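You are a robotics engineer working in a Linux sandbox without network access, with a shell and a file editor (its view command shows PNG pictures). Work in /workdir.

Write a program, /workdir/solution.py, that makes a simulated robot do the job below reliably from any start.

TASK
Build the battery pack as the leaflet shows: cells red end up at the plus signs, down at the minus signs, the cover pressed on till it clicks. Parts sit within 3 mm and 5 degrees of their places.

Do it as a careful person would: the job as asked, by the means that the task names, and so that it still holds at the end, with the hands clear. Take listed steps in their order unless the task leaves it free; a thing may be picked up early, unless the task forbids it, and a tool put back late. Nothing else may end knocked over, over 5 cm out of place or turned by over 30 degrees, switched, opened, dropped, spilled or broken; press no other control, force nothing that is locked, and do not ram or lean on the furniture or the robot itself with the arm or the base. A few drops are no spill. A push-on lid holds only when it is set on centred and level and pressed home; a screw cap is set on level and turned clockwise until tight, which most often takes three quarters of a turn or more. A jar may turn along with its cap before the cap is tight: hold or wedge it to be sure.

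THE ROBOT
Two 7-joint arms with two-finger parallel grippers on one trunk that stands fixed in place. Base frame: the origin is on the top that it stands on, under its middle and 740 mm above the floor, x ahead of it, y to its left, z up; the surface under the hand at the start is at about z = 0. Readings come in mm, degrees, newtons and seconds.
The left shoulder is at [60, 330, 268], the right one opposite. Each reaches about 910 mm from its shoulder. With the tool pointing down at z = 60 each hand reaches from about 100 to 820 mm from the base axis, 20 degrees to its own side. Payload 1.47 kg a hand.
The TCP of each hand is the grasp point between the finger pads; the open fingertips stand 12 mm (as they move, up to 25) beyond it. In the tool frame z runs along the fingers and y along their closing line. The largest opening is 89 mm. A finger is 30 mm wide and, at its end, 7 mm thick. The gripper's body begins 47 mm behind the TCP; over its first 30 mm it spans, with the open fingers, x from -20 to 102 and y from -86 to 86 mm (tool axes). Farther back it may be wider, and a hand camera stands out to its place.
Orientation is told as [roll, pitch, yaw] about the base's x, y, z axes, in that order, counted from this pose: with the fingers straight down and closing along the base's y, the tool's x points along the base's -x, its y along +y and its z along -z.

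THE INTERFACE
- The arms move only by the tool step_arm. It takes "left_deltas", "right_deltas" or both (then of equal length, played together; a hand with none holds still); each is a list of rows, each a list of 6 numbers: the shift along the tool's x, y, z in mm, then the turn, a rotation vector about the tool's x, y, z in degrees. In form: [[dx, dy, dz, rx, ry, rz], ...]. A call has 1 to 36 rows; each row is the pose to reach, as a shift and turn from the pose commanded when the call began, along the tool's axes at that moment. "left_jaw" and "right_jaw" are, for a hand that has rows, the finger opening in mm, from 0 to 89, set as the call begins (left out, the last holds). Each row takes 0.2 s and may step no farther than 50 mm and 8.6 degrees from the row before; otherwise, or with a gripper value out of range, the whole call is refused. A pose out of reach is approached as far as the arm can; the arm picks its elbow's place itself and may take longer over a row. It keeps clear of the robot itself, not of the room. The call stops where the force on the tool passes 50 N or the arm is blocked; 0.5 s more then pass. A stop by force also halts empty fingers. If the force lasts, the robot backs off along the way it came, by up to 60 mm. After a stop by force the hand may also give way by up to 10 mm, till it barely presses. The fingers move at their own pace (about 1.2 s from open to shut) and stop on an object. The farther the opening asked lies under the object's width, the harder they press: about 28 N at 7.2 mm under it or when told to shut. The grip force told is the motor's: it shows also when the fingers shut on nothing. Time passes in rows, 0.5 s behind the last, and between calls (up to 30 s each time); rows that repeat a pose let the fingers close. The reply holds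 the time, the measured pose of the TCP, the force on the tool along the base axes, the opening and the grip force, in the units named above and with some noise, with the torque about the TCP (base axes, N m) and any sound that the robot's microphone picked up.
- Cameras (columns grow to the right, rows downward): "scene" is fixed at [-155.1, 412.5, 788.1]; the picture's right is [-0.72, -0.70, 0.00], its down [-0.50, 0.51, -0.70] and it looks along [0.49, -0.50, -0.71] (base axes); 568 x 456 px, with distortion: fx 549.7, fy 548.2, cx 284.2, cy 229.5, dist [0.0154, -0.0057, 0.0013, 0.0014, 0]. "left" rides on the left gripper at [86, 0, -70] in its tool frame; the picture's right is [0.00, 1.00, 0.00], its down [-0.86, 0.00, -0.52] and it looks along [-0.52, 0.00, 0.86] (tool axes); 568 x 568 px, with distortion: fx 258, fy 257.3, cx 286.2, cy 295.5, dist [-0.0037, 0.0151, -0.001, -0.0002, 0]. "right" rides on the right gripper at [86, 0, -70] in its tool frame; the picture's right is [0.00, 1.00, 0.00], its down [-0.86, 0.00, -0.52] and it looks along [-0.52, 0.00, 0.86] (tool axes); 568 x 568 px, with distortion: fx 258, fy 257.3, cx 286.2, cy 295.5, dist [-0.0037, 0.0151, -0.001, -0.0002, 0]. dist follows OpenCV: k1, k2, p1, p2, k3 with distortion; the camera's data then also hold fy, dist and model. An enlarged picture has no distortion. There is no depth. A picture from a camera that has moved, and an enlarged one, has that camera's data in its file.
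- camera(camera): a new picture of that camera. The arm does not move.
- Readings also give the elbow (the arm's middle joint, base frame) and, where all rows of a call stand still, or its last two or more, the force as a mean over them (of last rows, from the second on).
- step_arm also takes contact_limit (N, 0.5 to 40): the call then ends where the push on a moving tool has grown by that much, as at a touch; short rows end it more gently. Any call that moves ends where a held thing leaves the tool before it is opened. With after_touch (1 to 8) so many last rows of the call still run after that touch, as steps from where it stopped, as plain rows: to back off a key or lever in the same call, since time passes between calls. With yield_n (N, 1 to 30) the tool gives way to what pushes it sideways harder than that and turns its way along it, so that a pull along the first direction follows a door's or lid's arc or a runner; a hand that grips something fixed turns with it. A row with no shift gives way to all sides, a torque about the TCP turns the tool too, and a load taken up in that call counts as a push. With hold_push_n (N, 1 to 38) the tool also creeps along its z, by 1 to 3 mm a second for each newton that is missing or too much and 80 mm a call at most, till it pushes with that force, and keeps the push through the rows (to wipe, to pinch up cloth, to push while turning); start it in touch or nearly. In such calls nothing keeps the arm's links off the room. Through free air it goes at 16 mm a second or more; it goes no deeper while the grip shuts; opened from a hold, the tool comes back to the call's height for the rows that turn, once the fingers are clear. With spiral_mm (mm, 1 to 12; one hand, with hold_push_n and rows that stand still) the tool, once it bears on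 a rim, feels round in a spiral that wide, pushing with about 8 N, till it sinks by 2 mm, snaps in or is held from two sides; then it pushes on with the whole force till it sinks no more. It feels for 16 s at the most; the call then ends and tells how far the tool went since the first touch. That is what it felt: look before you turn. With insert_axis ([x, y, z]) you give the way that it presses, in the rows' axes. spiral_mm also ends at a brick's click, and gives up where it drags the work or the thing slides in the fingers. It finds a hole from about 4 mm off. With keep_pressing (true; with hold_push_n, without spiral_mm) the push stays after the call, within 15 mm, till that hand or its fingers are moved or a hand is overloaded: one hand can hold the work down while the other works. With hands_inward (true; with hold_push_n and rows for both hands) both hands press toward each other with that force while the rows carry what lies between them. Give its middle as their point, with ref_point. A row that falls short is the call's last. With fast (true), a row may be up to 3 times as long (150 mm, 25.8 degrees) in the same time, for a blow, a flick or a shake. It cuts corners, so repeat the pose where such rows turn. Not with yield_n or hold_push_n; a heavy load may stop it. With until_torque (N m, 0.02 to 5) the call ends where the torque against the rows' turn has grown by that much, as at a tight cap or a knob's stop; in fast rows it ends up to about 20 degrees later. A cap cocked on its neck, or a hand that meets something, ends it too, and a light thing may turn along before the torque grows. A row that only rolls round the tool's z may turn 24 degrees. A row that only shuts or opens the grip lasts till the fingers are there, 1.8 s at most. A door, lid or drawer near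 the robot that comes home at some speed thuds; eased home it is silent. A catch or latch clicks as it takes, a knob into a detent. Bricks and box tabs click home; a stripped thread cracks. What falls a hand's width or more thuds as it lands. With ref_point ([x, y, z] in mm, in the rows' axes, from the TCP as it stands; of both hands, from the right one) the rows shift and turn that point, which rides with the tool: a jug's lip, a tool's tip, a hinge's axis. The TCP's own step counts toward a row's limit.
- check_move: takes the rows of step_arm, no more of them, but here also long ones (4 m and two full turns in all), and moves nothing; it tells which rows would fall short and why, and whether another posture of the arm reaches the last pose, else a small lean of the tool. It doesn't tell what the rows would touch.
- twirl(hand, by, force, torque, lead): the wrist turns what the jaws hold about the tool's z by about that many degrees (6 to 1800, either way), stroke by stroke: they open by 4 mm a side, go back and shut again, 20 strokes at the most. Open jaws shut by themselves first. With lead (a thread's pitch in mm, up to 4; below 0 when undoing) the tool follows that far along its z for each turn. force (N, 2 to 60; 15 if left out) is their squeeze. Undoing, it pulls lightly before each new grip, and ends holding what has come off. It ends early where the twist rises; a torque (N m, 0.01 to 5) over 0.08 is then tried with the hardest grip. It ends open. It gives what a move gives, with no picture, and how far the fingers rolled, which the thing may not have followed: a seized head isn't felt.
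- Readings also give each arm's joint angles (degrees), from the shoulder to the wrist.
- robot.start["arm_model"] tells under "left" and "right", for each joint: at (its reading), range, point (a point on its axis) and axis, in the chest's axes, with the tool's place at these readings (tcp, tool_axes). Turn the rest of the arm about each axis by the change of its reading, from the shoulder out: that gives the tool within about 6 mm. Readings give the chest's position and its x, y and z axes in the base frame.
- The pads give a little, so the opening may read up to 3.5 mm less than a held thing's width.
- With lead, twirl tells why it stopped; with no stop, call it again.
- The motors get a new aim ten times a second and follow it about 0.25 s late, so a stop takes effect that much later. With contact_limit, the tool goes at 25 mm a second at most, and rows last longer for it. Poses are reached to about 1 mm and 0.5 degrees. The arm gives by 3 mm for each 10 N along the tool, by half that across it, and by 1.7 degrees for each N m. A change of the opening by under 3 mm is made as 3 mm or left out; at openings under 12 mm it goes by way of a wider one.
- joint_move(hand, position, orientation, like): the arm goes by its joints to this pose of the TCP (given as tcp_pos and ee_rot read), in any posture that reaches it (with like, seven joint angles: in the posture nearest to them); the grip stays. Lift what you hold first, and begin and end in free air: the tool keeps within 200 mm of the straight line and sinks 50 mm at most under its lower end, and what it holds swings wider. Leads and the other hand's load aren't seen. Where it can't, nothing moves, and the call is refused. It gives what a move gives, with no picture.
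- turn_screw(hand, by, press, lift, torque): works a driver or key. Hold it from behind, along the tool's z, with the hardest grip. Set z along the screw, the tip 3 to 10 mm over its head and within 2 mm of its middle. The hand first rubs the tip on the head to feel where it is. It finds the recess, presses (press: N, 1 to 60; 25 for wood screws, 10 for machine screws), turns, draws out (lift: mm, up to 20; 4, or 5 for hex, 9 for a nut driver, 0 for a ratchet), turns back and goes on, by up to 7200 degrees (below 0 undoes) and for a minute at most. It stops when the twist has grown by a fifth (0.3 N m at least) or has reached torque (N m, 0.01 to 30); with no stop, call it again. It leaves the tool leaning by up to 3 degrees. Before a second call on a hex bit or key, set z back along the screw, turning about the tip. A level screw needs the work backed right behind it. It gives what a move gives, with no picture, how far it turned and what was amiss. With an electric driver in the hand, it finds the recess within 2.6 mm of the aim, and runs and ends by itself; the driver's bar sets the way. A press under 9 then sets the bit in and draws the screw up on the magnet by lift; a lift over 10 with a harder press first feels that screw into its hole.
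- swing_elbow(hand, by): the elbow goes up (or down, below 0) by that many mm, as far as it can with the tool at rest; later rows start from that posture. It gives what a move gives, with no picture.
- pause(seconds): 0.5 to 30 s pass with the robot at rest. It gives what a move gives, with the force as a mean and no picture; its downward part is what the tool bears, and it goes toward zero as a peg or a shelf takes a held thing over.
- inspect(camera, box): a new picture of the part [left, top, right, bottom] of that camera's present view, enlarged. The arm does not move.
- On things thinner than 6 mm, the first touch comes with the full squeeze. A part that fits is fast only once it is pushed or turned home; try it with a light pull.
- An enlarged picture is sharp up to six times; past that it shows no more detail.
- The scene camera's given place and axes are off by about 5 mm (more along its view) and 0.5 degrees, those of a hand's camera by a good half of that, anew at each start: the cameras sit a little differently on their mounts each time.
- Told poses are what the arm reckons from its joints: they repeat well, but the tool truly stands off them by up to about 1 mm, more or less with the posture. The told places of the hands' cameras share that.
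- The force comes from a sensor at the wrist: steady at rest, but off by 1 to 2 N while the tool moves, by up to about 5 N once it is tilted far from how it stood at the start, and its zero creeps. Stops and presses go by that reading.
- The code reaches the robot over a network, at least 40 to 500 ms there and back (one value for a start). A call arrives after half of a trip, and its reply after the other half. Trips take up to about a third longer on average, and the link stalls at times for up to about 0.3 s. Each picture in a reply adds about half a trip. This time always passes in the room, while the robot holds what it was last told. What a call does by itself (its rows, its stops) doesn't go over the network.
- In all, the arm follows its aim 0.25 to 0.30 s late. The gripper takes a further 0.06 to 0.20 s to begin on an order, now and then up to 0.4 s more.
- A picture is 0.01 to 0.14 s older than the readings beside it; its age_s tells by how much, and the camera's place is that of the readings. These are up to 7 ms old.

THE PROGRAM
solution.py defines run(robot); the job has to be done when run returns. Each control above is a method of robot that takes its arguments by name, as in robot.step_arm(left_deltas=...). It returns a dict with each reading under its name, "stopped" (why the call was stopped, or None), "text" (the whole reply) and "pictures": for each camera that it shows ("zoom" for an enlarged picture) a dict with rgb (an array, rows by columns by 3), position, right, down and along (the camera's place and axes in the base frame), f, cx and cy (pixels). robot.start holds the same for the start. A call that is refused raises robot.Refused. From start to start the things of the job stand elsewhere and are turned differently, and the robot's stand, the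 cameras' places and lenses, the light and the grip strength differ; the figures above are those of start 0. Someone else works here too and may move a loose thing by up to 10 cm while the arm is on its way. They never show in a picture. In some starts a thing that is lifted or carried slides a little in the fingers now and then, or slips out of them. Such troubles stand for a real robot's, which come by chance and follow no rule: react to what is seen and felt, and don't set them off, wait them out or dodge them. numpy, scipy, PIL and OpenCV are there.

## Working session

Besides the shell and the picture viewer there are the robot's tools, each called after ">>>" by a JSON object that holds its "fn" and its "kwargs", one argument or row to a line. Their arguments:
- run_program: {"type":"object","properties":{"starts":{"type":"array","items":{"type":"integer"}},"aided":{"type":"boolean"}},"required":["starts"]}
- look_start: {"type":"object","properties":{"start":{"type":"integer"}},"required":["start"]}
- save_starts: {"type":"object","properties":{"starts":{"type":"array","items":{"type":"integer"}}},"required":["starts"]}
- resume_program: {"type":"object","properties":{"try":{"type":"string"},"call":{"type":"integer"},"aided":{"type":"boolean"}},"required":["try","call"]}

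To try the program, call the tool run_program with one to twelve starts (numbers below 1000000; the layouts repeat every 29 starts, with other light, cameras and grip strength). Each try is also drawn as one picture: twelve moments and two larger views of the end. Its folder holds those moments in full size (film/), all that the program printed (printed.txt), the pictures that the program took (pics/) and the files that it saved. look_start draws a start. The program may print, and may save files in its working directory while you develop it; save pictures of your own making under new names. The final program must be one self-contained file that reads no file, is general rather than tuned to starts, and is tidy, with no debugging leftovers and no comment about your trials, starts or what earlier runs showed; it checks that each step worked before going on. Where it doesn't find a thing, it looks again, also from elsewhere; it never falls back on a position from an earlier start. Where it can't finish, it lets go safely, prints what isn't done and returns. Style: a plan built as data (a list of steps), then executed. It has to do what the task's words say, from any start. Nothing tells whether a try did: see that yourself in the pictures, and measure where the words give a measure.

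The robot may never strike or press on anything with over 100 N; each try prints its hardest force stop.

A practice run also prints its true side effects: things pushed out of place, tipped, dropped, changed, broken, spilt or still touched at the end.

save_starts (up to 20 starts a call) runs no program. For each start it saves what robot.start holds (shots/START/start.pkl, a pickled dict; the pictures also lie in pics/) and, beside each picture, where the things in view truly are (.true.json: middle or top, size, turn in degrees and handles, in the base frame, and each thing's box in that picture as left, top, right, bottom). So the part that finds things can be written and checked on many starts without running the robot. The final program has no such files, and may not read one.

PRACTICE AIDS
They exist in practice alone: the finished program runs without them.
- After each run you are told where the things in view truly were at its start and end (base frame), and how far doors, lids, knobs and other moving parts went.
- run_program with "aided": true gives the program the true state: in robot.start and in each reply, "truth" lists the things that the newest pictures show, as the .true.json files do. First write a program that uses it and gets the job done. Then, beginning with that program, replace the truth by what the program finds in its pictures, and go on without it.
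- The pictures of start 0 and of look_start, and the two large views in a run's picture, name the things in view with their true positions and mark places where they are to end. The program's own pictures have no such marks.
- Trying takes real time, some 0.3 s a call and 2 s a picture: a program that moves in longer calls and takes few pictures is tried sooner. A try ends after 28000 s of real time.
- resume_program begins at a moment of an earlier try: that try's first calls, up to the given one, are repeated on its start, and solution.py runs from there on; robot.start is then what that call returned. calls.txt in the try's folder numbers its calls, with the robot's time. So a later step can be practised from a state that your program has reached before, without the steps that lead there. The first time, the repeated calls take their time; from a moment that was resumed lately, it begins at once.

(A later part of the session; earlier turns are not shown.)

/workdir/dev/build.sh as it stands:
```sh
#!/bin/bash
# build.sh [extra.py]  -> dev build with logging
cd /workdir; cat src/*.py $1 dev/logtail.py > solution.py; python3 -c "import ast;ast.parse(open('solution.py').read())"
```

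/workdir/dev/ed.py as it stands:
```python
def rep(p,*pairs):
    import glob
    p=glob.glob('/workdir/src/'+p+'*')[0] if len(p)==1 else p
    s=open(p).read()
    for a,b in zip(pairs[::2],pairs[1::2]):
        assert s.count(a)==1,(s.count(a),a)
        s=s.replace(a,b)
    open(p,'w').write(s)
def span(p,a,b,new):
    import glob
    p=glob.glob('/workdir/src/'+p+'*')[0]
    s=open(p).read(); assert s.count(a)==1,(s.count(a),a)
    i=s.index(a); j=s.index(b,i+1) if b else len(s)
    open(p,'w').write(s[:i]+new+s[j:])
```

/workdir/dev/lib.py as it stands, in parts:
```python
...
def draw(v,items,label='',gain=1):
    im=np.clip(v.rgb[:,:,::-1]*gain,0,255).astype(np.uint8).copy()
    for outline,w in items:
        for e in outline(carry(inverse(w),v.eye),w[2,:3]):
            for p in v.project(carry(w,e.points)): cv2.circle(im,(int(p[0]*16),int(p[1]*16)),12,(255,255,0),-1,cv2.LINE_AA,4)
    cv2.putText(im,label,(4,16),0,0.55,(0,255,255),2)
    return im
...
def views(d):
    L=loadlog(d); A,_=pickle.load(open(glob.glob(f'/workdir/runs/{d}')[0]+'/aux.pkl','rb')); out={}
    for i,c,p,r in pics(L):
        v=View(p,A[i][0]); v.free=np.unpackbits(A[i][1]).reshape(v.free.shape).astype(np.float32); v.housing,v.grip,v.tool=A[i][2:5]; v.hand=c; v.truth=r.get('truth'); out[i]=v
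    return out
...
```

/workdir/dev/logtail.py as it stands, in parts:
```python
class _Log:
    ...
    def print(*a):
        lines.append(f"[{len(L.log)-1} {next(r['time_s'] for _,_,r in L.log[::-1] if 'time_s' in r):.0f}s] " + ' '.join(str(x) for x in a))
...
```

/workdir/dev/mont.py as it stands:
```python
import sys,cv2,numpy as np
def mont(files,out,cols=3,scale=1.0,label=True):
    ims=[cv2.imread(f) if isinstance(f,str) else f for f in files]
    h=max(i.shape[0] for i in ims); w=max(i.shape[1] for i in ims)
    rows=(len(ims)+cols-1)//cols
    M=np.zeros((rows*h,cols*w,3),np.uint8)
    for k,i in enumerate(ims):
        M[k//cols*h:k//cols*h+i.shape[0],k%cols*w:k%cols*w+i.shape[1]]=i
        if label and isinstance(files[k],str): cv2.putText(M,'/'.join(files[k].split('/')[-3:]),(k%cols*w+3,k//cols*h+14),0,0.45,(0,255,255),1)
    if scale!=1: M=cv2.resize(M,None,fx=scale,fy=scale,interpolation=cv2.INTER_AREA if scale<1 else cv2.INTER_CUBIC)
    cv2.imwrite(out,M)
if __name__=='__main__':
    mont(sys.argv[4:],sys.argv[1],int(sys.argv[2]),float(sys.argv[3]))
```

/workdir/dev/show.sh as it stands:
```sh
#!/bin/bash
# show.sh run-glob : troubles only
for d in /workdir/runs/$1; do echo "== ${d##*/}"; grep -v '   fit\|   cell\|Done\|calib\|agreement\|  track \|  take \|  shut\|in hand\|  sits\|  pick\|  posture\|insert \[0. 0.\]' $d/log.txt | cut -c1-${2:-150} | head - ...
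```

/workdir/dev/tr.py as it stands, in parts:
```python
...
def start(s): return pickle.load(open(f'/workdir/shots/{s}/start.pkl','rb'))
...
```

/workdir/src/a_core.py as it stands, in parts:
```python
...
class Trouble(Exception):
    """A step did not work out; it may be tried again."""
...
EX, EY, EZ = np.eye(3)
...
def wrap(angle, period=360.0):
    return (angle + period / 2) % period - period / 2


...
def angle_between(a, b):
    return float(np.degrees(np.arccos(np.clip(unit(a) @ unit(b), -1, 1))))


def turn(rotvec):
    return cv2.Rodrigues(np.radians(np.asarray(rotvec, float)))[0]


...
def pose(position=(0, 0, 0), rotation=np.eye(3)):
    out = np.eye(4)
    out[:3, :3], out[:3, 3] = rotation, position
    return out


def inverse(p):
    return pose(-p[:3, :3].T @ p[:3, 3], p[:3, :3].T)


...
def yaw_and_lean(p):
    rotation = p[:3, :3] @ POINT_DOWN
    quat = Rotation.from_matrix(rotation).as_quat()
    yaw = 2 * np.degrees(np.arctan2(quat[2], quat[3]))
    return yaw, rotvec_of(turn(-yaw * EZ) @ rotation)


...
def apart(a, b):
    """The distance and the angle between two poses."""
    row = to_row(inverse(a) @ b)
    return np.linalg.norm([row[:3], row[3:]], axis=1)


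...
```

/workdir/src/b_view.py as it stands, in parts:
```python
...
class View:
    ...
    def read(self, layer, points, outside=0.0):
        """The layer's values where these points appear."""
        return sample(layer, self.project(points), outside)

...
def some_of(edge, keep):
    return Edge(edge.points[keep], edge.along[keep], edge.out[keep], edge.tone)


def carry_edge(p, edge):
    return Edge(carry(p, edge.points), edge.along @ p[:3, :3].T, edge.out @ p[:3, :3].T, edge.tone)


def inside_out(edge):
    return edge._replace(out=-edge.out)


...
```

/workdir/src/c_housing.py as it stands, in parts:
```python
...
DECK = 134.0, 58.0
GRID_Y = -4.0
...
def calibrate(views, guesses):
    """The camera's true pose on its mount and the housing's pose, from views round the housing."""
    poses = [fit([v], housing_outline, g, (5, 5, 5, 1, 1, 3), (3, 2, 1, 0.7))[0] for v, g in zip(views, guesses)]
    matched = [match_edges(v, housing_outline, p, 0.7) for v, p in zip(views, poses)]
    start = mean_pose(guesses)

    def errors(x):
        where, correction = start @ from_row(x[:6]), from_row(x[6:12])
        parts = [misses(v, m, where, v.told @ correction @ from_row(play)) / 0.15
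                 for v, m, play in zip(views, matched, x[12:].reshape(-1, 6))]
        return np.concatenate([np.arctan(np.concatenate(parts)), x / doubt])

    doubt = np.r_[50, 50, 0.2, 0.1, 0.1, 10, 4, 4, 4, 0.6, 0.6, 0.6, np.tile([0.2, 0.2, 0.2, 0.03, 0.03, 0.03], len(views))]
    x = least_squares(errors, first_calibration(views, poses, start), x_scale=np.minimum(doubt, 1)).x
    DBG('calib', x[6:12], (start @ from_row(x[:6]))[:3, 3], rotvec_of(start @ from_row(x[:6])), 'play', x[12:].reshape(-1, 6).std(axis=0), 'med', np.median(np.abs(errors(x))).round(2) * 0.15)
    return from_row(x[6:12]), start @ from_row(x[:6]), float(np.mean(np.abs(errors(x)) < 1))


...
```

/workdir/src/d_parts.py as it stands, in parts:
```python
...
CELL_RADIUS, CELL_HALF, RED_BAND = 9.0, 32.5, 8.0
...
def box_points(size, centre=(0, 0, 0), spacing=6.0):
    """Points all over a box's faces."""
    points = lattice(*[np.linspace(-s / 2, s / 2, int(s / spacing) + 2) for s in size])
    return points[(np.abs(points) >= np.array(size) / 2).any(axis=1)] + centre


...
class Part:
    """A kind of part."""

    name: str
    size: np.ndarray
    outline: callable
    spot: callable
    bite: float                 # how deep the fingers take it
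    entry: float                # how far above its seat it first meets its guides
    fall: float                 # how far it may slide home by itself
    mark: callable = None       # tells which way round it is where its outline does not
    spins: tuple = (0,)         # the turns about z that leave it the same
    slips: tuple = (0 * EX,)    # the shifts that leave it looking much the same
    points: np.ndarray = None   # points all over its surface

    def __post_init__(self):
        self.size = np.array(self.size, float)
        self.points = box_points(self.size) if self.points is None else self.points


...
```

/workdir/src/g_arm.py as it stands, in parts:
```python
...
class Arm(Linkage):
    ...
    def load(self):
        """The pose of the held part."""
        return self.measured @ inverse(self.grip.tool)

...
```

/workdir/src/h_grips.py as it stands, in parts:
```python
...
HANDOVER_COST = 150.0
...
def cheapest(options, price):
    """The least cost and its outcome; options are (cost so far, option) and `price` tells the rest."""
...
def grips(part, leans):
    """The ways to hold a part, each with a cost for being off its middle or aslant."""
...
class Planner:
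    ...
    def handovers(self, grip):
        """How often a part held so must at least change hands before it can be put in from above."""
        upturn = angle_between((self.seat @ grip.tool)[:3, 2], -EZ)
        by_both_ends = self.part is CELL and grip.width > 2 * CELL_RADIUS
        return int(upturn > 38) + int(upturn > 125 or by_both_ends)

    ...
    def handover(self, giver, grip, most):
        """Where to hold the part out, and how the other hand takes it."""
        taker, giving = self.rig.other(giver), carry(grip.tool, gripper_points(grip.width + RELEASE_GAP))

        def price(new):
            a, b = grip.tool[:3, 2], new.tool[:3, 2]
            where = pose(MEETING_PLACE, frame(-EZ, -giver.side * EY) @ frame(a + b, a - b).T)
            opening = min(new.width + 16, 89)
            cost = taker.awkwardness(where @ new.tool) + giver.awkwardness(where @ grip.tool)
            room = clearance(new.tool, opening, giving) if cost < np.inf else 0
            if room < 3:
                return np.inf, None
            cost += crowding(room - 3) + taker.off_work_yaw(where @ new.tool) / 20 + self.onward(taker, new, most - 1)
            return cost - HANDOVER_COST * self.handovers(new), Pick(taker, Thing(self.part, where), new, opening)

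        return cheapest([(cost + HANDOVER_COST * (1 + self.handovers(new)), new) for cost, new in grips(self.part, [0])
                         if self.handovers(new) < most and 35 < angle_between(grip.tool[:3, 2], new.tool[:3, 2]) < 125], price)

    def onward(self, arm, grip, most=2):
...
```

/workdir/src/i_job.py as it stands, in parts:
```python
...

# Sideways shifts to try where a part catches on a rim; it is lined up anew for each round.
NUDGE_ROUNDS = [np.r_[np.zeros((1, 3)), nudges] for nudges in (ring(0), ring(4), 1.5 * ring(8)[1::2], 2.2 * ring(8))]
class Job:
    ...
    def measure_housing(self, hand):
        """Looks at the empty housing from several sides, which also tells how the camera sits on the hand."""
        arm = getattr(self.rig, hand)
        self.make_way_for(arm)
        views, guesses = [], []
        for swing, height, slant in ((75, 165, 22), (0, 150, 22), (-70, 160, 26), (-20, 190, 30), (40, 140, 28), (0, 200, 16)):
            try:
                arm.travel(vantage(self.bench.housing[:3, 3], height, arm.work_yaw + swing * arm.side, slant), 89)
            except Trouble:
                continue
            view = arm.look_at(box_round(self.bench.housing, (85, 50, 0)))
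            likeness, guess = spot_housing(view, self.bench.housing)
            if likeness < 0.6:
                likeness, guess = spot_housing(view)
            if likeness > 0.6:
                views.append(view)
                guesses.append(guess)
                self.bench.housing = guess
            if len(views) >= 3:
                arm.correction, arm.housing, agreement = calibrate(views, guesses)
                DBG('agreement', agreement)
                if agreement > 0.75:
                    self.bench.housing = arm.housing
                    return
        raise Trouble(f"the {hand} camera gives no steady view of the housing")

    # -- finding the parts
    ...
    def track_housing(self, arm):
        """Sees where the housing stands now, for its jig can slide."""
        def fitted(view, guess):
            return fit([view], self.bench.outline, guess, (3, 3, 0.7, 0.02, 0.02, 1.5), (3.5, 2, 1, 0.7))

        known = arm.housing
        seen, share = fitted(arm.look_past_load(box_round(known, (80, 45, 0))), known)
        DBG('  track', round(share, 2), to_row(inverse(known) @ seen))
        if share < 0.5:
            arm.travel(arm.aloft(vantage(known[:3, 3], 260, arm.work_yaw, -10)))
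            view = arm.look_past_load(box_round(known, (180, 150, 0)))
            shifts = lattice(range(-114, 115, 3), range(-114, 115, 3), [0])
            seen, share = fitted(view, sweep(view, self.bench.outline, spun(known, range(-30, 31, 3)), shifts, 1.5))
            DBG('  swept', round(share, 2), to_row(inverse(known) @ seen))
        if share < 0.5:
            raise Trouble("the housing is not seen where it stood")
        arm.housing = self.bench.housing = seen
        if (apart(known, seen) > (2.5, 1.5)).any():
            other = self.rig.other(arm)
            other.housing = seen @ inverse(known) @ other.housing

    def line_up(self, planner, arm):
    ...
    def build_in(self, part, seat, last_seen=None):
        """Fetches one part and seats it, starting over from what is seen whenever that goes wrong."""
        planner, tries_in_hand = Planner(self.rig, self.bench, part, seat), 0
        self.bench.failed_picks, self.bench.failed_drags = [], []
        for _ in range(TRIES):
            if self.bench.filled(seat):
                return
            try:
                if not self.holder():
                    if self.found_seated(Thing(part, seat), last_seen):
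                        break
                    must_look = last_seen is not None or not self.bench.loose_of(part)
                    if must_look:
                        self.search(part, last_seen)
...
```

>>> {"fn": "run_program", "kwargs": {
  "starts": [152,161,173,159,181,190]
}}

```text
start 152: the program ran to its end; ended at 567 s after 277 calls; force stops 0; side effects: none; picture: runs/020_start152/film.png
truly, at the start (base frame, mm): green cell middle [193.0, 398.0, 9.0], turned 93.0 degrees; green cell middle [283.0, 335.0, 44.0], turned -91.0 degrees; green cell middle [283.0, 285.0, 44.0], turned -91.0 degrees; green cell middle [335.0, 409.0, 44.0], turned -91.0 degrees; green cell middle [334.0, 359.0, 44.0], turned -91.0 degrees; green cell middle [333.0, 309.0, 44.0], turned -91.0 degrees; green cell middle [355.0, 187.0, 16.0], turned 169.0 degrees; green cell middle [384.0, 383.0, 44.0], turned -91.0 degrees; green cell middle [383.0, 333.0, 44.0], turned -91.0 degrees; green cell middle [433.0, 258.0, 42.0], turned 16.0 degrees; blue circuit board middle [456.0, 332.0, 37.0], turned -91.0 degrees; white cell spacer middle [369.0, -237.0, 22.0], turned -87.0 degrees; yellow contact plate middle [447.0, -233.0, 19.0], turned -87.0 degrees; red pack cover middle [247.0, -164.0, 26.0], turned 46.0 degrees; cell housing middle [349.0, 50.0, 53.0], turned -90.0 degrees; pack jig middle [345.0, 50.0, 16.0], turned -90.0 degrees
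truly, at the end (base frame, mm): green cell middle [331.0, 9.0, 51.0], turned -124.0 degrees; green cell middle [352.0, 71.0, 51.0], turned -92.0 degrees; green cell middle [352.0, 50.0, 51.0], turned -91.0 degrees; green cell middle [331.0, 71.0, 51.0], turned -91.0 degrees; green cell middle [331.0, 93.0, 51.0], turned -92.0 degrees; green cell middle [331.0, 30.0, 51.0], turned -91.0 degrees; green cell middle [352.0, 9.0, 51.0], turned -50.0 degrees; green cell middle [352.0, 93.0, 51.0], turned -91.0 degrees; green cell middle [352.0, 29.0, 51.0], turned -91.0 degrees; green cell middle [331.0, 51.0, 51.0], turned 10.0 degrees; blue circuit board middle [366.0, 51.0, 55.0], turned -90.0 degrees; red pack cover middle [345.0, 50.0, 79.0], turned 90.0 degrees; cell board middle [363.0, 333.0, 15.0], turned -91.0 degrees; pack parts board middle [353.0, -237.0, 9.0], turned -87.0 degrees; orange t-shirt middle [455.0, -464.0, 35.0], its own corners (two of the hem, then the upper outer ends) [[460.0, -383.0, 2.0], [478.0, -459.0, 1.0], [357.0, -480.0, 1.0], [528.0, -403.0, 3.0]], the middle of its top edge [402.0, -556.0, 2.0], 17% lying open; cell housing middle [349.0, 50.0, 53.0], turned -90.0 degrees
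[275 562s] Done: cover pressed on.

start 161: the program ran to its end; ended at 534 s after 294 calls; force stops 0; side effects: none; picture: runs/020_start161/film.png
truly, at the start (base frame, mm): green cell middle [182.0, 391.0, 9.0], turned -89.0 degrees; green cell middle [270.0, 335.0, 44.0], turned -90.0 degrees; green cell middle [178.0, 280.0, 9.0], turned 90.0 degrees; green cell middle [320.0, 410.0, 44.0], turned -90.0 degrees; green cell middle [320.0, 360.0, 44.0], turned -90.0 degrees; green cell middle [320.0, 310.0, 44.0], turned -90.0 degrees; green cell middle [303.0, 189.0, 16.0], turned 128.0 degrees; green cell middle [370.0, 385.0, 44.0], turned -90.0 degrees; green cell middle [370.0, 335.0, 44.0], turned -90.0 degrees; green cell middle [423.0, 197.0, 9.0], turned -168.0 degrees; blue circuit board middle [443.0, 335.0, 37.0], turned -90.0 degrees; white cell spacer middle [350.0, -227.0, 22.0], turned -95.0 degrees; yellow contact plate middle [427.0, -235.0, 19.0], turned -95.0 degrees; red pack cover middle [245.0, -174.0, 26.0], turned -77.0 degrees; battery leaflet middle [611.0, 49.0, 133.0], turned -91.0 degrees; cell housing middle [349.0, 50.0, 53.0], turned -90.0 degrees
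truly, at the end (base frame, mm): green cell middle [331.0, 29.0, 51.0], turned -90.0 degrees; green cell middle [352.0, 30.0, 51.0], turned -91.0 degrees; green cell middle [331.0, 92.0, 51.0], turned -90.0 degrees; green cell middle [331.0, 71.0, 51.0], turned -90.0 degrees; green cell middle [331.0, 50.0, 51.0], turned -97.0 degrees; green cell middle [352.0, 93.0, 51.0], turned -90.0 degrees; green cell middle [352.0, 71.0, 51.0], turned -90.0 degrees; green cell middle [352.0, 50.0, 51.0], turned -28.0 degrees; blue circuit board middle [366.0, 50.0, 55.0], turned -90.0 degrees; red pack cover middle [345.0, 50.0, 79.0], turned -90.0 degrees; cell board middle [350.0, 335.0, 15.0], turned -90.0 degrees; pack parts board middle [334.0, -226.0, 9.0], turned -95.0 degrees; orange t-shirt middle [455.0, -464.0, 35.0], its own corners (two of the hem, then the upper outer ends) [[460.0, -383.0, 2.0], [478.0, -459.0, 1.0], [357.0, -480.0, 1.0], [528.0, -403.0, 3.0]], the middle of its top edge [403.0, -555.0, 2.0], 17% lying open; cell housing middle [349.0, 50.0, 53.0], turned -90.0 degrees; pack jig middle [345.0, 50.0, 16.0], turned -90.0 degrees
[292 530s] Done: cover pressed on.

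start 173: the program ran to its end; ended at 426 s after 244 calls; force stops 0; side effects: none; picture: runs/020_start173/film.png
truly, at the start (base frame, mm): green cell middle [168.0, 189.0, 9.0], turned 87.0 degrees; green cell middle [249.0, 138.0, 44.0], turned -92.0 degrees; green cell middle [247.0, 88.0, 44.0], turned -92.0 degrees; green cell middle [301.0, 211.0, 44.0], turned -92.0 degrees; green cell middle [299.0, 161.0, 44.0], turned -92.0 degrees; green cell middle [298.0, 111.0, 44.0], turned -92.0 degrees; green cell middle [297.0, 61.0, 44.0], turned -92.0 degrees; green cell middle [350.0, 185.0, 44.0], turned -92.0 degrees; green cell middle [349.0, 135.0, 44.0], turned -92.0 degrees; green cell middle [347.0, 85.0, 44.0], turned -92.0 degrees; blue circuit board middle [422.0, 133.0, 37.0], turned -92.0 degrees; white cell spacer middle [343.0, -436.0, 22.0], turned -93.0 degrees; yellow contact plate middle [421.0, -440.0, 19.0], turned -93.0 degrees; red pack cover middle [255.0, -432.0, 26.0], turned -93.0 degrees; cell housing middle [349.0, -150.0, 53.0], turned -90.0 degrees; battery leaflet middle [599.0, -111.0, 133.0], turned -92.0 degrees
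truly, at the end (base frame, mm): green cell middle [330.0, -192.0, 51.0], turned -146.0 degrees; green cell middle [331.0, -128.0, 51.0], turned -101.0 degrees; green cell middle [331.0, -149.0, 51.0], turned -92.0 degrees; green cell middle [351.0, -129.0, 51.0], turned -93.0 degrees; green cell middle [351.0, -149.0, 51.0], turned -92.0 degrees; green cell middle [330.0, -170.0, 51.0], turned -92.0 degrees; green cell middle [351.0, -107.0, 51.0], turned -92.0 degrees; green cell middle [330.0, -107.0, 51.0], turned -93.0 degrees; green cell middle [352.0, -170.0, 51.0], turned -94.0 degrees; green cell middle [352.0, -191.0, 51.0], turned -104.0 degrees; blue circuit board middle [366.0, -150.0, 55.0], turned -90.0 degrees; red pack cover middle [345.0, -149.0, 79.0], turned -90.0 degrees; cell board middle [329.0, 135.0, 15.0], turned -92.0 degrees; pack parts board middle [327.0, -436.0, 9.0], turned -93.0 degrees; orange t-shirt middle [455.0, -664.0, 35.0], its own corners (two of the hem, then the upper outer ends) [[460.0, -583.0, 2.0], [478.0, -659.0, 1.0], [357.0, -680.0, 1.0], [528.0, -603.0, 3.0]], the middle of its top edge [403.0, -755.0, 2.0], 17% lying open; cell housing middle [349.0, -149.0, 53.0], turned -90.0 degrees
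[243 423s] Done: cover pressed on.

start 159: the program ran to its end; ended at 522 s after 251 calls; force stops 0; side effects: none; picture: runs/020_start159/film.png
truly, at the start (base frame, mm): green cell middle [220.0, 435.0, 44.0], turned -90.0 degrees; green cell middle [220.0, 385.0, 44.0], turned -90.0 degrees; green cell middle [154.0, 341.0, 33.0], turned -67.0 degrees; green cell middle [270.0, 460.0, 44.0], turned -90.0 degrees; green cell middle [270.0, 410.0, 44.0], turned -90.0 degrees; green cell middle [270.0, 360.0, 44.0], turned -90.0 degrees; green cell middle [298.0, 240.0, 16.0], turned -176.0 degrees; green cell middle [320.0, 435.0, 44.0], turned -90.0 degrees; green cell middle [320.0, 385.0, 44.0], turned -90.0 degrees; green cell middle [320.0, 335.0, 44.0], turned -90.0 degrees; blue circuit board middle [393.0, 385.0, 37.0], turned -90.0 degrees; white cell spacer middle [282.0, -183.0, 22.0], turned -94.0 degrees; yellow contact plate middle [360.0, -188.0, 19.0], turned -94.0 degrees; red pack cover middle [193.0, -136.0, 26.0], turned -91.0 degrees; orange t-shirt middle [405.0, -414.0, 35.0], its own corners (two of the hem, then the upper outer ends) [[410.0, -333.0, 2.0], [428.0, -409.0, 1.0], [307.0, -430.0, 1.0], [478.0, -353.0, 3.0]], the middle of its top edge [352.0, -506.0, 2.0], 17% lying open; cell board middle [300.0, 385.0, 15.0], turned -90.0 degrees
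truly, at the end (base frame, mm): green cell middle [280.0, 100.0, 51.0], turned -144.0 degrees; green cell middle [281.0, 79.0, 51.0], turned -80.0 degrees; green cell middle [301.0, 121.0, 51.0], turned -90.0 degrees; green cell middle [280.0, 142.0, 51.0], turned -90.0 degrees; green cell middle [301.0, 79.0, 51.0], turned -90.0 degrees; green cell middle [280.0, 58.0, 51.0], turned -6.0 degrees; green cell middle [301.0, 142.0, 51.0], turned -90.0 degrees; green cell middle [280.0, 121.0, 51.0], turned -89.0 degrees; green cell middle [301.0, 100.0, 51.0], turned -90.0 degrees; blue circuit board middle [316.0, 100.0, 55.0], turned -90.0 degrees; red pack cover middle [295.0, 100.0, 79.0], turned -90.0 degrees; cell board middle [300.0, 385.0, 15.0], turned -90.0 degrees; pack parts board middle [267.0, -182.0, 9.0], turned -94.0 degrees; orange t-shirt middle [405.0, -414.0, 35.0], its own corners (two of the hem, then the upper outer ends) [[410.0, -333.0, 2.0], [428.0, -409.0, 1.0], [307.0, -430.0, 1.0], [478.0, -353.0, 3.0]], the middle of its top edge [352.0, -506.0, 2.0], 17% lying open; cell housing middle [299.0, 100.0, 53.0], turned -90.0 degrees; pack jig middle [295.0, 100.0, 16.0], turned -90.0 degrees
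[248 515s]   posture right 0 -> 22 [ 26.   1.  36. 124.  -1.  54.  18.] [  3.   2.  60. 124.  -3.  5

start 181: the program ran to its end; ended at 528 s after 258 calls; force stops 0; side effects: none; picture: runs/020_start181/film.png
truly, at the start (base frame, mm): green cell middle [193.0, 398.0, 9.0], turned 93.0 degrees; green cell middle [283.0, 335.0, 44.0], turned -91.0 degrees; green cell middle [283.0, 285.0, 44.0], turned -91.0 degrees; green cell middle [335.0, 409.0, 44.0], turned -91.0 degrees; green cell middle [334.0, 359.0, 44.0], turned -91.0 degrees; green cell middle [333.0, 309.0, 44.0], turned -91.0 degrees; green cell middle [355.0, 187.0, 16.0], turned 169.0 degrees; green cell middle [384.0, 383.0, 44.0], turned -91.0 degrees; green cell middle [383.0, 333.0, 44.0], turned -91.0 degrees; green cell middle [433.0, 258.0, 42.0], turned 16.0 degrees; blue circuit board middle [456.0, 332.0, 37.0], turned -91.0 degrees; white cell spacer middle [369.0, -237.0, 22.0], turned -87.0 degrees; yellow contact plate middle [447.0, -233.0, 19.0], turned -87.0 degrees; red pack cover middle [247.0, -164.0, 26.0], turned 46.0 degrees; battery leaflet middle [606.0, -6.0, 133.0], turned -90.0 degrees; cell housing middle [349.0, 50.0, 53.0], turned -90.0 degrees
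truly, at the end (base frame, mm): green cell middle [331.0, 9.0, 51.0], turned -125.0 degrees; green cell middle [331.0, 29.0, 51.0], turned -92.0 degrees; green cell middle [331.0, 92.0, 51.0], turned -91.0 degrees; green cell middle [352.0, 72.0, 51.0], turned -91.0 degrees; green cell middle [352.0, 50.0, 51.0], turned -91.0 degrees; green cell middle [331.0, 71.0, 51.0], turned -91.0 degrees; green cell middle [351.0, 8.0, 51.0], turned -51.0 degrees; green cell middle [352.0, 92.0, 51.0], turned -98.0 degrees; green cell middle [352.0, 29.0, 51.0], turned -91.0 degrees; green cell middle [331.0, 51.0, 51.0], turned 11.0 degrees; blue circuit board middle [366.0, 50.0, 55.0], turned -90.0 degrees; red pack cover middle [345.0, 50.0, 79.0], turned 90.0 degrees; cell board middle [363.0, 334.0, 15.0], turned -91.0 degrees; pack parts board middle [353.0, -237.0, 9.0], turned -87.0 degrees; orange t-shirt middle [455.0, -464.0, 35.0], its own corners (two of the hem, then the upper outer ends) [[460.0, -383.0, 2.0], [478.0, -459.0, 1.0], [357.0, -480.0, 1.0], [528.0, -403.0, 3.0]], the middle of its top edge [402.0, -556.0, 2.0], 17% lying open; cell housing middle [349.0, 50.0, 53.0], turned -90.0 degrees
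[257 524s] Done: cover pressed on.

start 190: the program ran to its end; ended at 497 s after 292 calls; force stops 0; side effects: none; picture: runs/020_start190/film.png
truly, at the start (base frame, mm): green cell middle [182.0, 391.0, 9.0], turned -89.0 degrees; green cell middle [270.0, 335.0, 44.0], turned -90.0 degrees; green cell middle [178.0, 280.0, 9.0], turned 90.0 degrees; green cell middle [320.0, 410.0, 44.0], turned -90.0 degrees; green cell middle [320.0, 360.0, 44.0], turned -90.0 degrees; green cell middle [320.0, 310.0, 44.0], turned -90.0 degrees; green cell middle [303.0, 189.0, 16.0], turned 128.0 degrees; green cell middle [370.0, 385.0, 44.0], turned -90.0 degrees; green cell middle [370.0, 335.0, 44.0], turned -90.0 degrees; green cell middle [423.0, 197.0, 9.0], turned -168.0 degrees; blue circuit board middle [443.0, 335.0, 37.0], turned -90.0 degrees; white cell spacer middle [350.0, -227.0, 22.0], turned -95.0 degrees; yellow contact plate middle [427.0, -235.0, 19.0], turned -95.0 degrees; red pack cover middle [245.0, -174.0, 26.0], turned -77.0 degrees; battery leaflet middle [611.0, 49.0, 133.0], turned -91.0 degrees; cell housing middle [349.0, 50.0, 53.0], turned -90.0 degrees
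truly, at the end (base frame, mm): green cell middle [331.0, 30.0, 51.0], turned -90.0 degrees; green cell middle [331.0, 72.0, 51.0], turned -89.0 degrees; green cell middle [352.0, 93.0, 51.0], turned -90.0 degrees; green cell middle [351.0, 72.0, 51.0], turned -89.0 degrees; green cell middle [331.0, 50.0, 51.0], turned -92.0 degrees; green cell middle [330.0, 92.0, 51.0], turned -90.0 degrees; green cell middle [352.0, 30.0, 51.0], turned -92.0 degrees; green cell middle [352.0, 50.0, 51.0], turned 95.0 degrees; blue circuit board middle [366.0, 50.0, 55.0], turned -90.0 degrees; red pack cover middle [345.0, 51.0, 79.0], turned -90.0 degrees; cell board middle [350.0, 335.0, 15.0], turned -90.0 degrees; pack parts board middle [334.0, -226.0, 9.0], turned -95.0 degrees; orange t-shirt middle [455.0, -464.0, 35.0], its own corners (two of the hem, then the upper outer ends) [[460.0, -383.0, 2.0], [478.0, -459.0, 1.0], [357.0, -480.0, 1.0], [528.0, -403.0, 3.0]], the middle of its top edge [403.0, -555.0, 2.0], 17% lying open; cell housing middle [349.0, 51.0, 53.0], turned -90.0 degrees; pack jig middle [345.0, 50.0, 16.0], turned -90.0 degrees
[290 494s] Done: cover pressed on.
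```

```bash
cd /workdir && dev/show.sh '020*' 150 16 | grep -v 'mark\|snap\|press\|Done'; grep -h 'pick [0-9][0-9][0-9]' runs/020*/log.txt | cut -c1-140; cd dev; cat > t53.py <<'EOF'
# the picture taken when the board is lined up, for each run: shows all ten cells
from lib import *
import sys
ims=[]
for d in sorted(sum([glob.glob('/workdir/runs/'+a) for a in sys.argv[1:]],[])):
    n=d.split('/')[-1]; V=views(n)
    i=[i for i in V if V[i].grip and V[i].grip[0]=='circuit board'][0]
    ims.append(draw(V[i],[],n[9:]+':'+str(i),1.1))
mont(ims,'/workdir/view/a.png',6,0.4)
EOF
python3 t53.py '020*'
```

```text
== 020_start152
[21 46s] survey [319.87 315.25  62.  ] False
[80 172s]   handover 90.0 -0.0 41.0 -0.0 | 105.0 -11.0 -40.0 0.0
[109 240s] REFUSED joint_move it found no way there; nothing moved
[112 250s]   handover 90.0 -0.0 56.0 0.0 | 180.0 -56.0 -0.0 -0.0
[215 451s] survey [ 320.23 -214.07   61.58] False
== 020_start159
[25 56s] survey [270.67 365.25  61.99] False
[100 221s]   handover 90.0 0.0 41.0 0.0 | 105.0 -11.0 -40.0 -0.0
[196 414s] survey [ 270.87 -165.06   62.98] False
[248 515s]   posture right 0 -> 22 [ 26.   1.  36. 124.  -1.  54.  18.] [  3.   
== 020_start161
[21 39s] survey [321.02 315.12  62.01] False
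[54 106s]   handover 90.0 0.0 41.0 0.0 | 105.0 -10.0 -40.0 0.0
[82 160s]   handover 90.0 0.0 41.0 -0.0 | 105.0 -11.0 -40.0 -0.0
[111 220s] REFUSED joint_move it found no way there; nothing moved
[114 229s]   handover 90.0 -0.0 56.0 0.0 | 180.0 -55.0 0.0 -0.0
[140 282s]   handover 90.0 -0.0 56.0 0.0 | 270.0 0.0 56.0 -0.0
[238 444s] survey [ 320.95 -214.44   61.98] False
== 020_start173
[23 38s] survey [321.7  116.01  62.01] False
[99 179s]   handover 90.0 -0.0 53.0 -0.0 | 180.0 -52.0 0.0 0.0
[193 337s] survey [ 321.58 -413.77   62.18] False
== 020_start181
[21 44s] survey [319.4  314.83  61.99] False
[80 170s]   handover 90.0 -0.0 38.0 -0.0 | 105.0 -10.0 -37.0 0.0
[110 236s]   handover 270.0 -0.0 -52.0 -0.0 | 180.0 -53.0 0.0 0.0
[205 424s] survey [ 319.89 -214.78   61.48] False
== 020_start190
[21 37s] survey [320.46 316.    62.01] False
[54 100s]   handover 90.0 0.0 45.0 0.0 | -15.0 43.0 12.0 -0.0
[80 146s]   handover 90.0 -0.0 41.0 0.0 | 105.0 -11.0 -40.0 0.0
[109 202s] REFUSED joint_move it found no way there; nothing moved
[112 211s]   handover 90.0 0.0 56.0 0.0 | -90.0 -0.0 57.0 -0.0
[140 261s]   handover 90.0 -0.0 56.0 0.0 | -90.0 0.0 57.0 0.0
[242 419s] survey [ 321.14 -213.56   62.21] False
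[73 157s]   pick 156 left [354.9  188.25  15.51] tool [354.99 191.91  37.63] 89.0 0.0 4.0 -0.0 open 34.0
[100 214s]   pick 238 left [191.91 400.5    8.32] tool [194.66 400.62  31.57] 3.0 0.0 22.0 0.0 open 34.0
[93 205s]   pick 158 left [298.33 240.22  15.14] tool [298.38 244.51  37.15] 92.0 0.0 6.0 0.0 open 34.0
[47 93s]   pick 155 left [424.1  196.4    9.83] tool [423.6  197.85  32.2 ] 103.0 -0.0 -2.0 0.0 open 34.0
[74 144s]   pick 157 left [303.62 189.18  14.89] tool [303.98 192.91  37.  ] 84.0 -0.0 4.0 -0.0 open 34.0
[102 197s]   pick 250 left [183.64 391.33  10.44] tool [186.39 391.35  33.68] 0.0 -0.0 22.0 0.0 open 34.0
[132 262s]   pick 261 left [179.   280.77   9.65] tool [194.76 280.68  32.89] -0.0 -0.0 23.0 0.0 open 34.0
[90 160s]   pick 219 left [169.5  190.99   9.19] tool [171.21 190.9   31.92] -3.0 -0.0 15.0 -0.0 open 34.0
[73 156s]   pick 158 left [354.36 187.85  14.82] tool [354.27 193.23  36.97] 89.0 -0.0 3.0 0.0 open 34.0
[100 212s]   pick 218 left [191.38 398.41   8.3 ] tool [193.96 398.48  30.95] 184.0 -0.0 -17.0 -0.0 open 34.0
[47 88s]   pick 151 left [423.9  198.1    9.91] tool [423.9  198.1   32.21] 103.0 -0.0 -0.0 0.0 open 34.0
[72 130s]   pick 157 left [303.73 189.94  15.03] tool [304.25 193.54  37.15] 84.0 0.0 4.0 -0.0 open 34.0
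[100 180s]   pick 252 left [181.6 393.1   8.5] tool [197.35 393.24  31.75] 1.0 0.0 22.0 -0.0 open 34.0
[132 242s]   pick 261 left [177.67 281.67   8.13] tool [193.42 281.61  31.37] -0.0 -0.0 23.0 0.0 open 34.0
```

View /workdir/view/a.png

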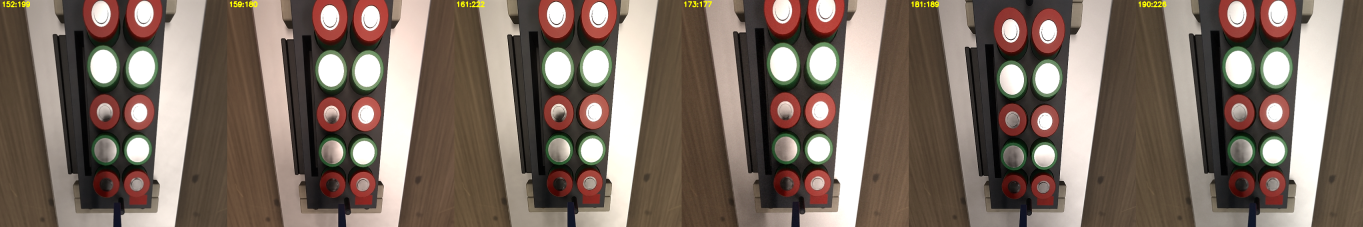

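```bash
cd /workdir && cat > dev/final.sh <<'EOF'
#!/bin/bash
# clean build
cd /workdir; cat src/*.py | grep -v 'DBG(' > ${1:-solution.py}; python3 -c "import ast;ast.parse(open('${1:-solution.py}').read())"
EOF
chmod +x dev/final.sh; dev/final.sh /tmp/clean.py; wc -l /tmp/clean.py; awk 'length>120{print FILENAME":"NR": "length": "$0}' /tmp/clean.py; python3 -m pyflakes /tmp/clean.py 2>&1 | head; python3 - <<'EOF'
import ast,re,collections
s=open('/tmp/clean.py').read(); t=ast.parse(s)
words=collections.Counter(re.findall(r'[A-Za-z_]\w*',s))
for n in ast.walk(t):
    if isinstance(n,(ast.FunctionDef,ast.ClassDef)) and words[n.name]<2: print('unused',n.name)
    if isinstance(n,ast.FunctionDef):
        st={x.id for x in ast.walk(n) if isinstance(x,ast.Name) and isinstance(x.ctx,ast.Store)}|{a.arg for a in n.args.args}
        ld={x.id for x in ast.walk(n) if isinstance(x,ast.Name) and isinstance(x.ctx,ast.Load)}
        if st-ld-{'_','self'}: print(n.name,st-ld-{'_','self'})
for n in t.body:
    if isinstance(n,ast.Assign):
        for x in ast.walk(n.targets[0]):
            if isinstance(x,ast.Name) and words[x.id]<2: print('unused',x.id)
print([m.start() for m in re.finditer(r'\n\n\n\n',s)])
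EOF
```

```text
2001 /tmp/clean.py
/tmp/clean.py:437: 124:     doubt = np.r_[50, 50, 0.2, 0.1, 0.1, 10, 4, 4, 4, 0.6, 0.6, 0.6, np.tile([0.2, 0.2, 0.2, 0.03, 0.03, 0.03], len(views))]
/tmp/clean.py:500: 122:         edges += [carry_edge(pose(rotation=turn(90 * EX)), inside_out(some_of(edge, slice(1, None, 2)))) for edge in pads]
/tmp/clean.py:883: 122: DECK_POINTS = np.concatenate([box_points((*DECK, 0))[::2]] + [box_points((3, 3, 28), (x, GRID_Y, 14)) for x in (-60, 60)])
/tmp/clean.py:1444: 127:                          if self.handovers(new) < most and 35 < angle_between(grip.tool[:3, 2], new.tool[:3, 2]) < 125], price)
/tmp/clean.py:1569: 127:         for swing, height, slant in ((75, 165, 22), (0, 150, 22), (-70, 160, 26), (-20, 190, 30), (40, 140, 28), (0, 200, 16)):
python3.13: No module named pyflakes
housing_outline {'up'}
cell_outline {'up'}
spacer_outline {'up', 'eye'}
spot_cells {'thorough'}
spot_board {'thorough'}
spot_cover {'thorough'}
unused __post_init__
[]
```

```bash
cd /workdir; grep -H 'GAVE UP' runs/01[68]*/log.txt | cut -c1-140; grep -c 'DROP contact' runs/01[68]*/log.txt | awk -F: '{s+=$2} END {print s" plate drops"}'; grep -H 'not between' runs/01[3579]*/log.txt runs/020*/log.txt | cut -c1-140
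```

```text
runs/016_start31/log.txt:[423 794s] GAVE UP the cover is not in its place after 4 tries
runs/016_start38/log.txt:[749 1278s] GAVE UP the cell is not in its place after 4 tries
runs/016_start39/log.txt:[440 657s] GAVE UP the cover is not in its place after 4 tries
runs/016_start40/log.txt:[110 198s] GAVE UP the cell is not in its place after 4 tries
runs/016_start41/log.txt:[338 579s] GAVE UP the cover is not in its place after 4 tries
runs/016_start42/log.txt:[453 759s] GAVE UP the spacer is not in its place after 4 tries
runs/016_start42/log.txt:[505 854s] GAVE UP the contact plate is not in its place after 4 tries
runs/016_start42/log.txt:[567 969s] GAVE UP the cover is not in its place after 4 tries
runs/016_start43/log.txt:[328 604s] GAVE UP the circuit board is not in its place after 4 tries
runs/016_start43/log.txt:[523 897s] GAVE UP the spacer is not in its place after 4 tries
runs/016_start43/log.txt:[694 1133s] GAVE UP the contact plate is not in its place after 4 tries
runs/016_start43/log.txt:[728 1178s] GAVE UP the cover is not in its place after 4 tries
runs/016_start54/log.txt:[403 712s] GAVE UP the spacer is not in its place after 4 tries
runs/016_start54/log.txt:[465 840s] GAVE UP the contact plate is not in its place after 4 tries
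runs/016_start54/log.txt:[561 1029s] GAVE UP the cover is not in its place after 4 tries
runs/018_start66/log.txt:[283 513s] GAVE UP the spacer is not in its place after 6 tries
runs/018_start66/log.txt:[343 623s] GAVE UP the contact plate is not in its place after 6 tries
runs/018_start66/log.txt:[650 996s] GAVE UP the cover is not in its place after 6 tries
runs/018_start67/log.txt:[692 1599s] GAVE UP the cell is not in its place after 6 tries
runs/018_start68/log.txt:[368 688s] GAVE UP the circuit board is not in its place after 6 tries
15 plate drops
runs/013_start3/log.txt:[232 424s] Trying again: the spacer is not between the fingers.
runs/013_start9/log.txt:[174 315s] Trying again: the spacer is not between the fingers.
runs/015_start19/log.txt:[213 366s] Trying again: the spacer is not between the fingers.
runs/015_start9/log.txt:[223 376s] Trying again: the contact plate is not between the fingers.
runs/017_start98/log.txt:[200 315s] Trying again: the spacer is not between the fingers.
runs/019_start131/log.txt:[217 408s] Trying again: the spacer is not between the fingers.
```

```bash
cd /workdir/dev && cat > e9.py <<'EOF'
from ed import *
rep('c', '''    doubt = np.r_[50, 50, 0.2, 0.1, 0.1, 10, 4, 4, 4, 0.6, 0.6, 0.6, np.tile([0.2, 0.2, 0.2, 0.03, 0.03, 0.03], len(views))]
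''', '''    doubt = np.concatenate([[50, 50, 0.2, 0.1, 0.1, 10], [4, 4, 4, 0.6, 0.6, 0.6],
                            np.tile([0.2, 0.2, 0.2, 0.03, 0.03, 0.03], len(views))])
''', '''    """The camera's true pose on its mount and the housing's pose, from views round the housing."""
''', '''    """The camera's true pose on its mount, the housing's pose, and how well the views agree on them.

    The unknowns are six for the housing, six for the mount and six for the arm's play in each view.
    """
''')
rep('d', '''        edges += [carry_edge(pose(rotation=turn(90 * EX)), inside_out(some_of(edge, slice(1, None, 2)))) for edge in pads]
''', '''        front = pose(rotation=turn(90 * EX))
        edges += [carry_edge(front, inside_out(some_of(edge, slice(1, None, 2)))) for edge in pads]
''', '''    outline: callable
    spot: callable
''', '''    outline: callable           # (eye, up) -> the edges seen from there
    spot: callable              # (part, views, thorough) -> rough poses
''')
rep('f', '''DECK_POINTS = np.concatenate([box_points((*DECK, 0))[::2]] + [box_points((3, 3, 28), (x, GRID_Y, 14)) for x in (-60, 60)])
''', '''DECK_POINTS = np.concatenate([box_points((*DECK, 0))[::2],
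                              *(box_points((3, 3, 28), (x, GRID_Y, 14)) for x in (-60, 60))])
''')
rep('h', '''        return cheapest([(cost + HANDOVER_COST * (1 + self.handovers(new)), new) for cost, new in grips(self.part, [0])
                         if self.handovers(new) < most and 35 < angle_between(grip.tool[:3, 2], new.tool[:3, 2]) < 125], price)
''', '''        options = [(cost + HANDOVER_COST * (1 + self.handovers(new)), new) for cost, new in grips(self.part, [0])
                   if self.handovers(new) < most and 35 < angle_between(grip.tool[:3, 2], new.tool[:3, 2]) < 125]
        return cheapest(options, price)
''')
rep('i', '''        for swing, height, slant in ((75, 165, 22), (0, 150, 22), (-70, 160, 26), (-20, 190, 30), (40, 140, 28), (0, 200, 16)):
''', '''        for swing, height, slant in HOUSING_VIEWS:
''', '''# Sideways shifts to try''', '''# From where the empty housing is looked at: the hand's swing, and the camera's height and slant.
HOUSING_VIEWS = (75, 165, 22), (0, 150, 22), (-70, 160, 26), (-20, 190, 30), (40, 140, 28), (0, 200, 16)

# Sideways shifts to try''', '''        """Fetches one part and seats it, starting over from what is seen whenever that goes wrong."""
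''', '''        """Fetches one part and seats it, starting over from what is seen whenever that goes wrong.

        A part that twice will not go in is set down and taken anew; if it is the cover, the plate is seen to first.
        """
''')
EOF
python3 e9.py; cd ..; dev/final.sh /tmp/clean.py; awk 'length>120{print NR": "length}' /tmp/clean.py; grep -n -i 'trial\|start [0-9]\|debug\|earlier\|TODO\|open(\|pickle' /tmp/clean.py; tail -45 /tmp/clean.py
```

```text
594:    trials = [(seeds(near_red & near_green, 74) - CELL_HALF * EZ, EZ),
600:            trials.append((bands[likely] - 28 * axis, axis))
602:    for centres, axis in trials:

    def withdraw(self):
        """Sets down what is still held and takes the hands away."""
        for arm in sorted(self.rig.arms, key=lambda a: a.grip is None):
            try:
                if arm.grip:
                    self.set_down(arm)
                self.park(arm)
            except Trouble as trouble:
                print(f"The {arm.name} hand is not clear: {trouble}.")


# ---------------------------------------------------------------- the plan

SIGNS = dict(zip(COLUMNS, "+-+-+"))

# The leaflet's order: what goes in, and its seat in the housing's frame.
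LEAFLET = [(f"cell, red end {end}, in bore {number}", CELL, pose([x, y, -12.3], turn(flip * EX)))
           for sign, end, flip in (("+", "up", 0), ("-", "down", 180))
           for number, (x, y) in enumerate(BORES, 1) if SIGNS[x] == sign]
LEAFLET += [("circuit board in its slot", BOARD, pose([*SLOT[:2], -8.3])),
            ("spacer over the cells", SPACER, pose([0, GRID_Y, 4.5])),
            ("contact plate on the pins", PLATE, pose([0, GRID_Y, 22.7])),
            ("cover pressed on", COVER, pose([0, 0, 16.5]))]

Step = namedtuple("Step", "title action arguments")


def make_plan():
    return [Step("housing found", Job.find_housing, ()),
            Step("arms ready", Job.ready_arms, ()),
            *(Step(f"housing measured by the {hand} hand", Job.measure_housing, (hand,)) for hand in ("right", "left")),
            *(Step(title, Job.build_in, (part, seat)) for title, part, seat in LEAFLET)]


def run(robot):
    job, plan = Job(robot), make_plan()
    for number, step in enumerate(plan):
        try:
            step.action(job, *step.arguments)
        except Trouble as trouble:
            print(f"Stopped: {trouble}. Not done: {'; '.join(left.title for left in plan[number:])}.")
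            break
        print(f"Done: {step.title}.")
    job.withdraw()
```

```bash
cd /workdir && grep 'pick' runs/020_start159/log.txt | cut -c1-130; ls runs/020_start159 | head -20; cat runs/020_start159/printed.txt | head
```

```text
[25 56s]   pick 0 left [320.33 435.28  44.42] tool [320.33 435.27  90.22] 90.0 0.0 -0.0 0.0 open 34.0
[38 92s]   pick 0 left [270.38 410.12  44.49] tool [270.41 410.13  90.29] 90.0 0.0 0.0 -0.0 open 34.0
[51 117s]   pick 0 left [320.56 335.34  44.26] tool [320.57 335.37  90.06] 90.0 0.0 0.0 -0.0 open 34.0
[64 143s]   pick 25 left [220.2  435.14  44.34] tool [224.67 432.56  89.68] 150.0 0.0 -8.0 -0.0 open 34.0
[79 174s]   pick 81 left [154.45 340.92  33.21] tool [173.65 340.87  71.84] 180.0 -0.0 -30.0 -0.0 open 34.0
[93 205s]   pick 158 left [298.33 240.22  15.14] tool [298.38 244.51  37.15] 92.0 0.0 6.0 0.0 open 34.0
[120 264s]   pick 0 left [270.1  460.28  45.24] tool [270.12 460.29  91.04] 90.0 0.0 0.0 0.0 open 34.0
[134 293s]   pick 0 left [320.37 385.47  44.24] tool [320.42 385.47  90.04] 90.0 0.0 0.0 0.0 open 34.0
[147 318s]   pick 18 left [270.39 360.15  44.11] tool [270.41 363.49  89.69] 90.0 0.0 8.0 -0.0 open 34.0
[160 344s]   pick 30 left [220.36 384.99  44.3 ] tool [222.07 391.33  89.24] 75.0 0.0 15.0 0.0 open 34.0
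[173 371s]   pick 0 left [393.56 386.09  35.9 ] tool [393.55 386.    73.93] 90.0 -0.0 -0.0 0.0 open 20.0
[196 414s]   pick 0 right [ 282.36 -184.03   21.75] tool [ 282.35 -184.02   42.14] 266.0 0.0 -0.0 0.0 open 60.0
[211 445s]   pick 0 right [ 360.33 -188.83   19.77] tool [ 360.33 -188.81   37.85] 266.0 0.0 -0.0 -0.0 open 52.0
[226 474s]   pick 33 right [ 191.69 -137.83   22.55] tool [ 192.44 -136.57   38.94] 270.0 -3.0 -17.0 -0.0 open 74.0
aux.pkl
calls.txt
film
film.png
log.pkl
log.txt
pics
printed.txt
solution.py
[248 515s]   posture right 0 -> 22 [ 26.   1.  36. 124.  -1.  54.  18.] [  3.   2.  60. 124.  -3.  5
```

```bash
cd /workdir/dev && export OMP_NUM_THREADS=1; grep -h agreement ../runs/01[5-9]*/log.txt ../runs/020*/log.txt | awk '{print $NF}' | sort -n | awk '{a[NR]=$1} END {print NR, a[1], a[2], a[int(NR/2)]}'; ls -d ../runs/01[5-9]* ../runs/020* | wc -l; cat > t54.py <<'EOF'
from lib import *
D=[];Y=[]
for d in sorted(glob.glob('/workdir/runs/01[6-9]*')+glob.glob('/workdir/runs/02*')):
    A,S=pickle.load(open(d+'/aux.pkl','rb')); k=min(S); s=S[k]
    D.append(apart(s['arms'][0][1],s['arms'][1][1])); Y.append(tuple(int(round(wrap(yaw_and_lean(A[i][4])[0])/5)*5) for i in sorted(A) if i<=k))
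print(np.percentile(D,[50,90,100],axis=0)); import collections; print(collections.Counter(Y))
EOF
python3 t54.py
```

```text
128 0.8672131147540983 0.8675986842105263 0.9647251845775225
64
[[1.46 0.29]
 [2.1  0.47]
 [3.02 0.82]]
Counter({(-165, -90, -20, 165, 90, 20): 52})
```

```bash
cd /workdir/dev && cat > e10.py <<'EOF'
from ed import *
rep('i', '(-20, 190, 30), (40, 140, 28), (0, 200, 16)', '(50, 140, 28), (-40, 190, 30), (70, 180, 18)',
'''                arm.correction, arm.housing, agreement = calibrate(views, guesses)
''', '''                correction, seen, agreement = calibrate(views[-3:], guesses[-3:])
''', '''                    self.bench.housing = arm.housing
                    return
        raise Trouble(f"the {hand} camera gives no steady view of the housing")
''', '''                    arm.correction = correction
                    self.note_housing(arm, seen)
                    return
        raise Trouble(f"the {hand} camera gives no steady view of the housing")

    def note_housing(self, arm, seen):
        """The other arm keeps its own reckoning, unless the housing has plainly moved since."""
        arm.housing = self.bench.housing = seen
        other = self.rig.other(arm)
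        if other.housing is None or (apart(other.housing, seen) > (3.5, 1.5)).any():
            other.housing = seen
''', '''        arm.housing = self.bench.housing = seen
        if (apart(known, seen) > (2.5, 1.5)).any():
            other = self.rig.other(arm)
            other.housing = seen @ inverse(known) @ other.housing
''', '''        self.note_housing(arm, seen)
''')
s=open('/workdir/src/d_parts.py').read().replace('trials','candidates').replace('''- CELL_HALF * EZ, EZ),
              (seeds''','''- CELL_HALF * EZ, EZ),
                  (seeds'''); open('/workdir/src/d_parts.py','w').write(s)
EOF
python3 e10.py; cd ..; dev/build.sh; python3 -c "
print([l+29*7 for l in (1,2,4,5,6,8,9,11,12,13,17,20)])"
```

```text
[204, 205, 207, 208, 209, 211, 212, 214, 215, 216, 220, 223]
```

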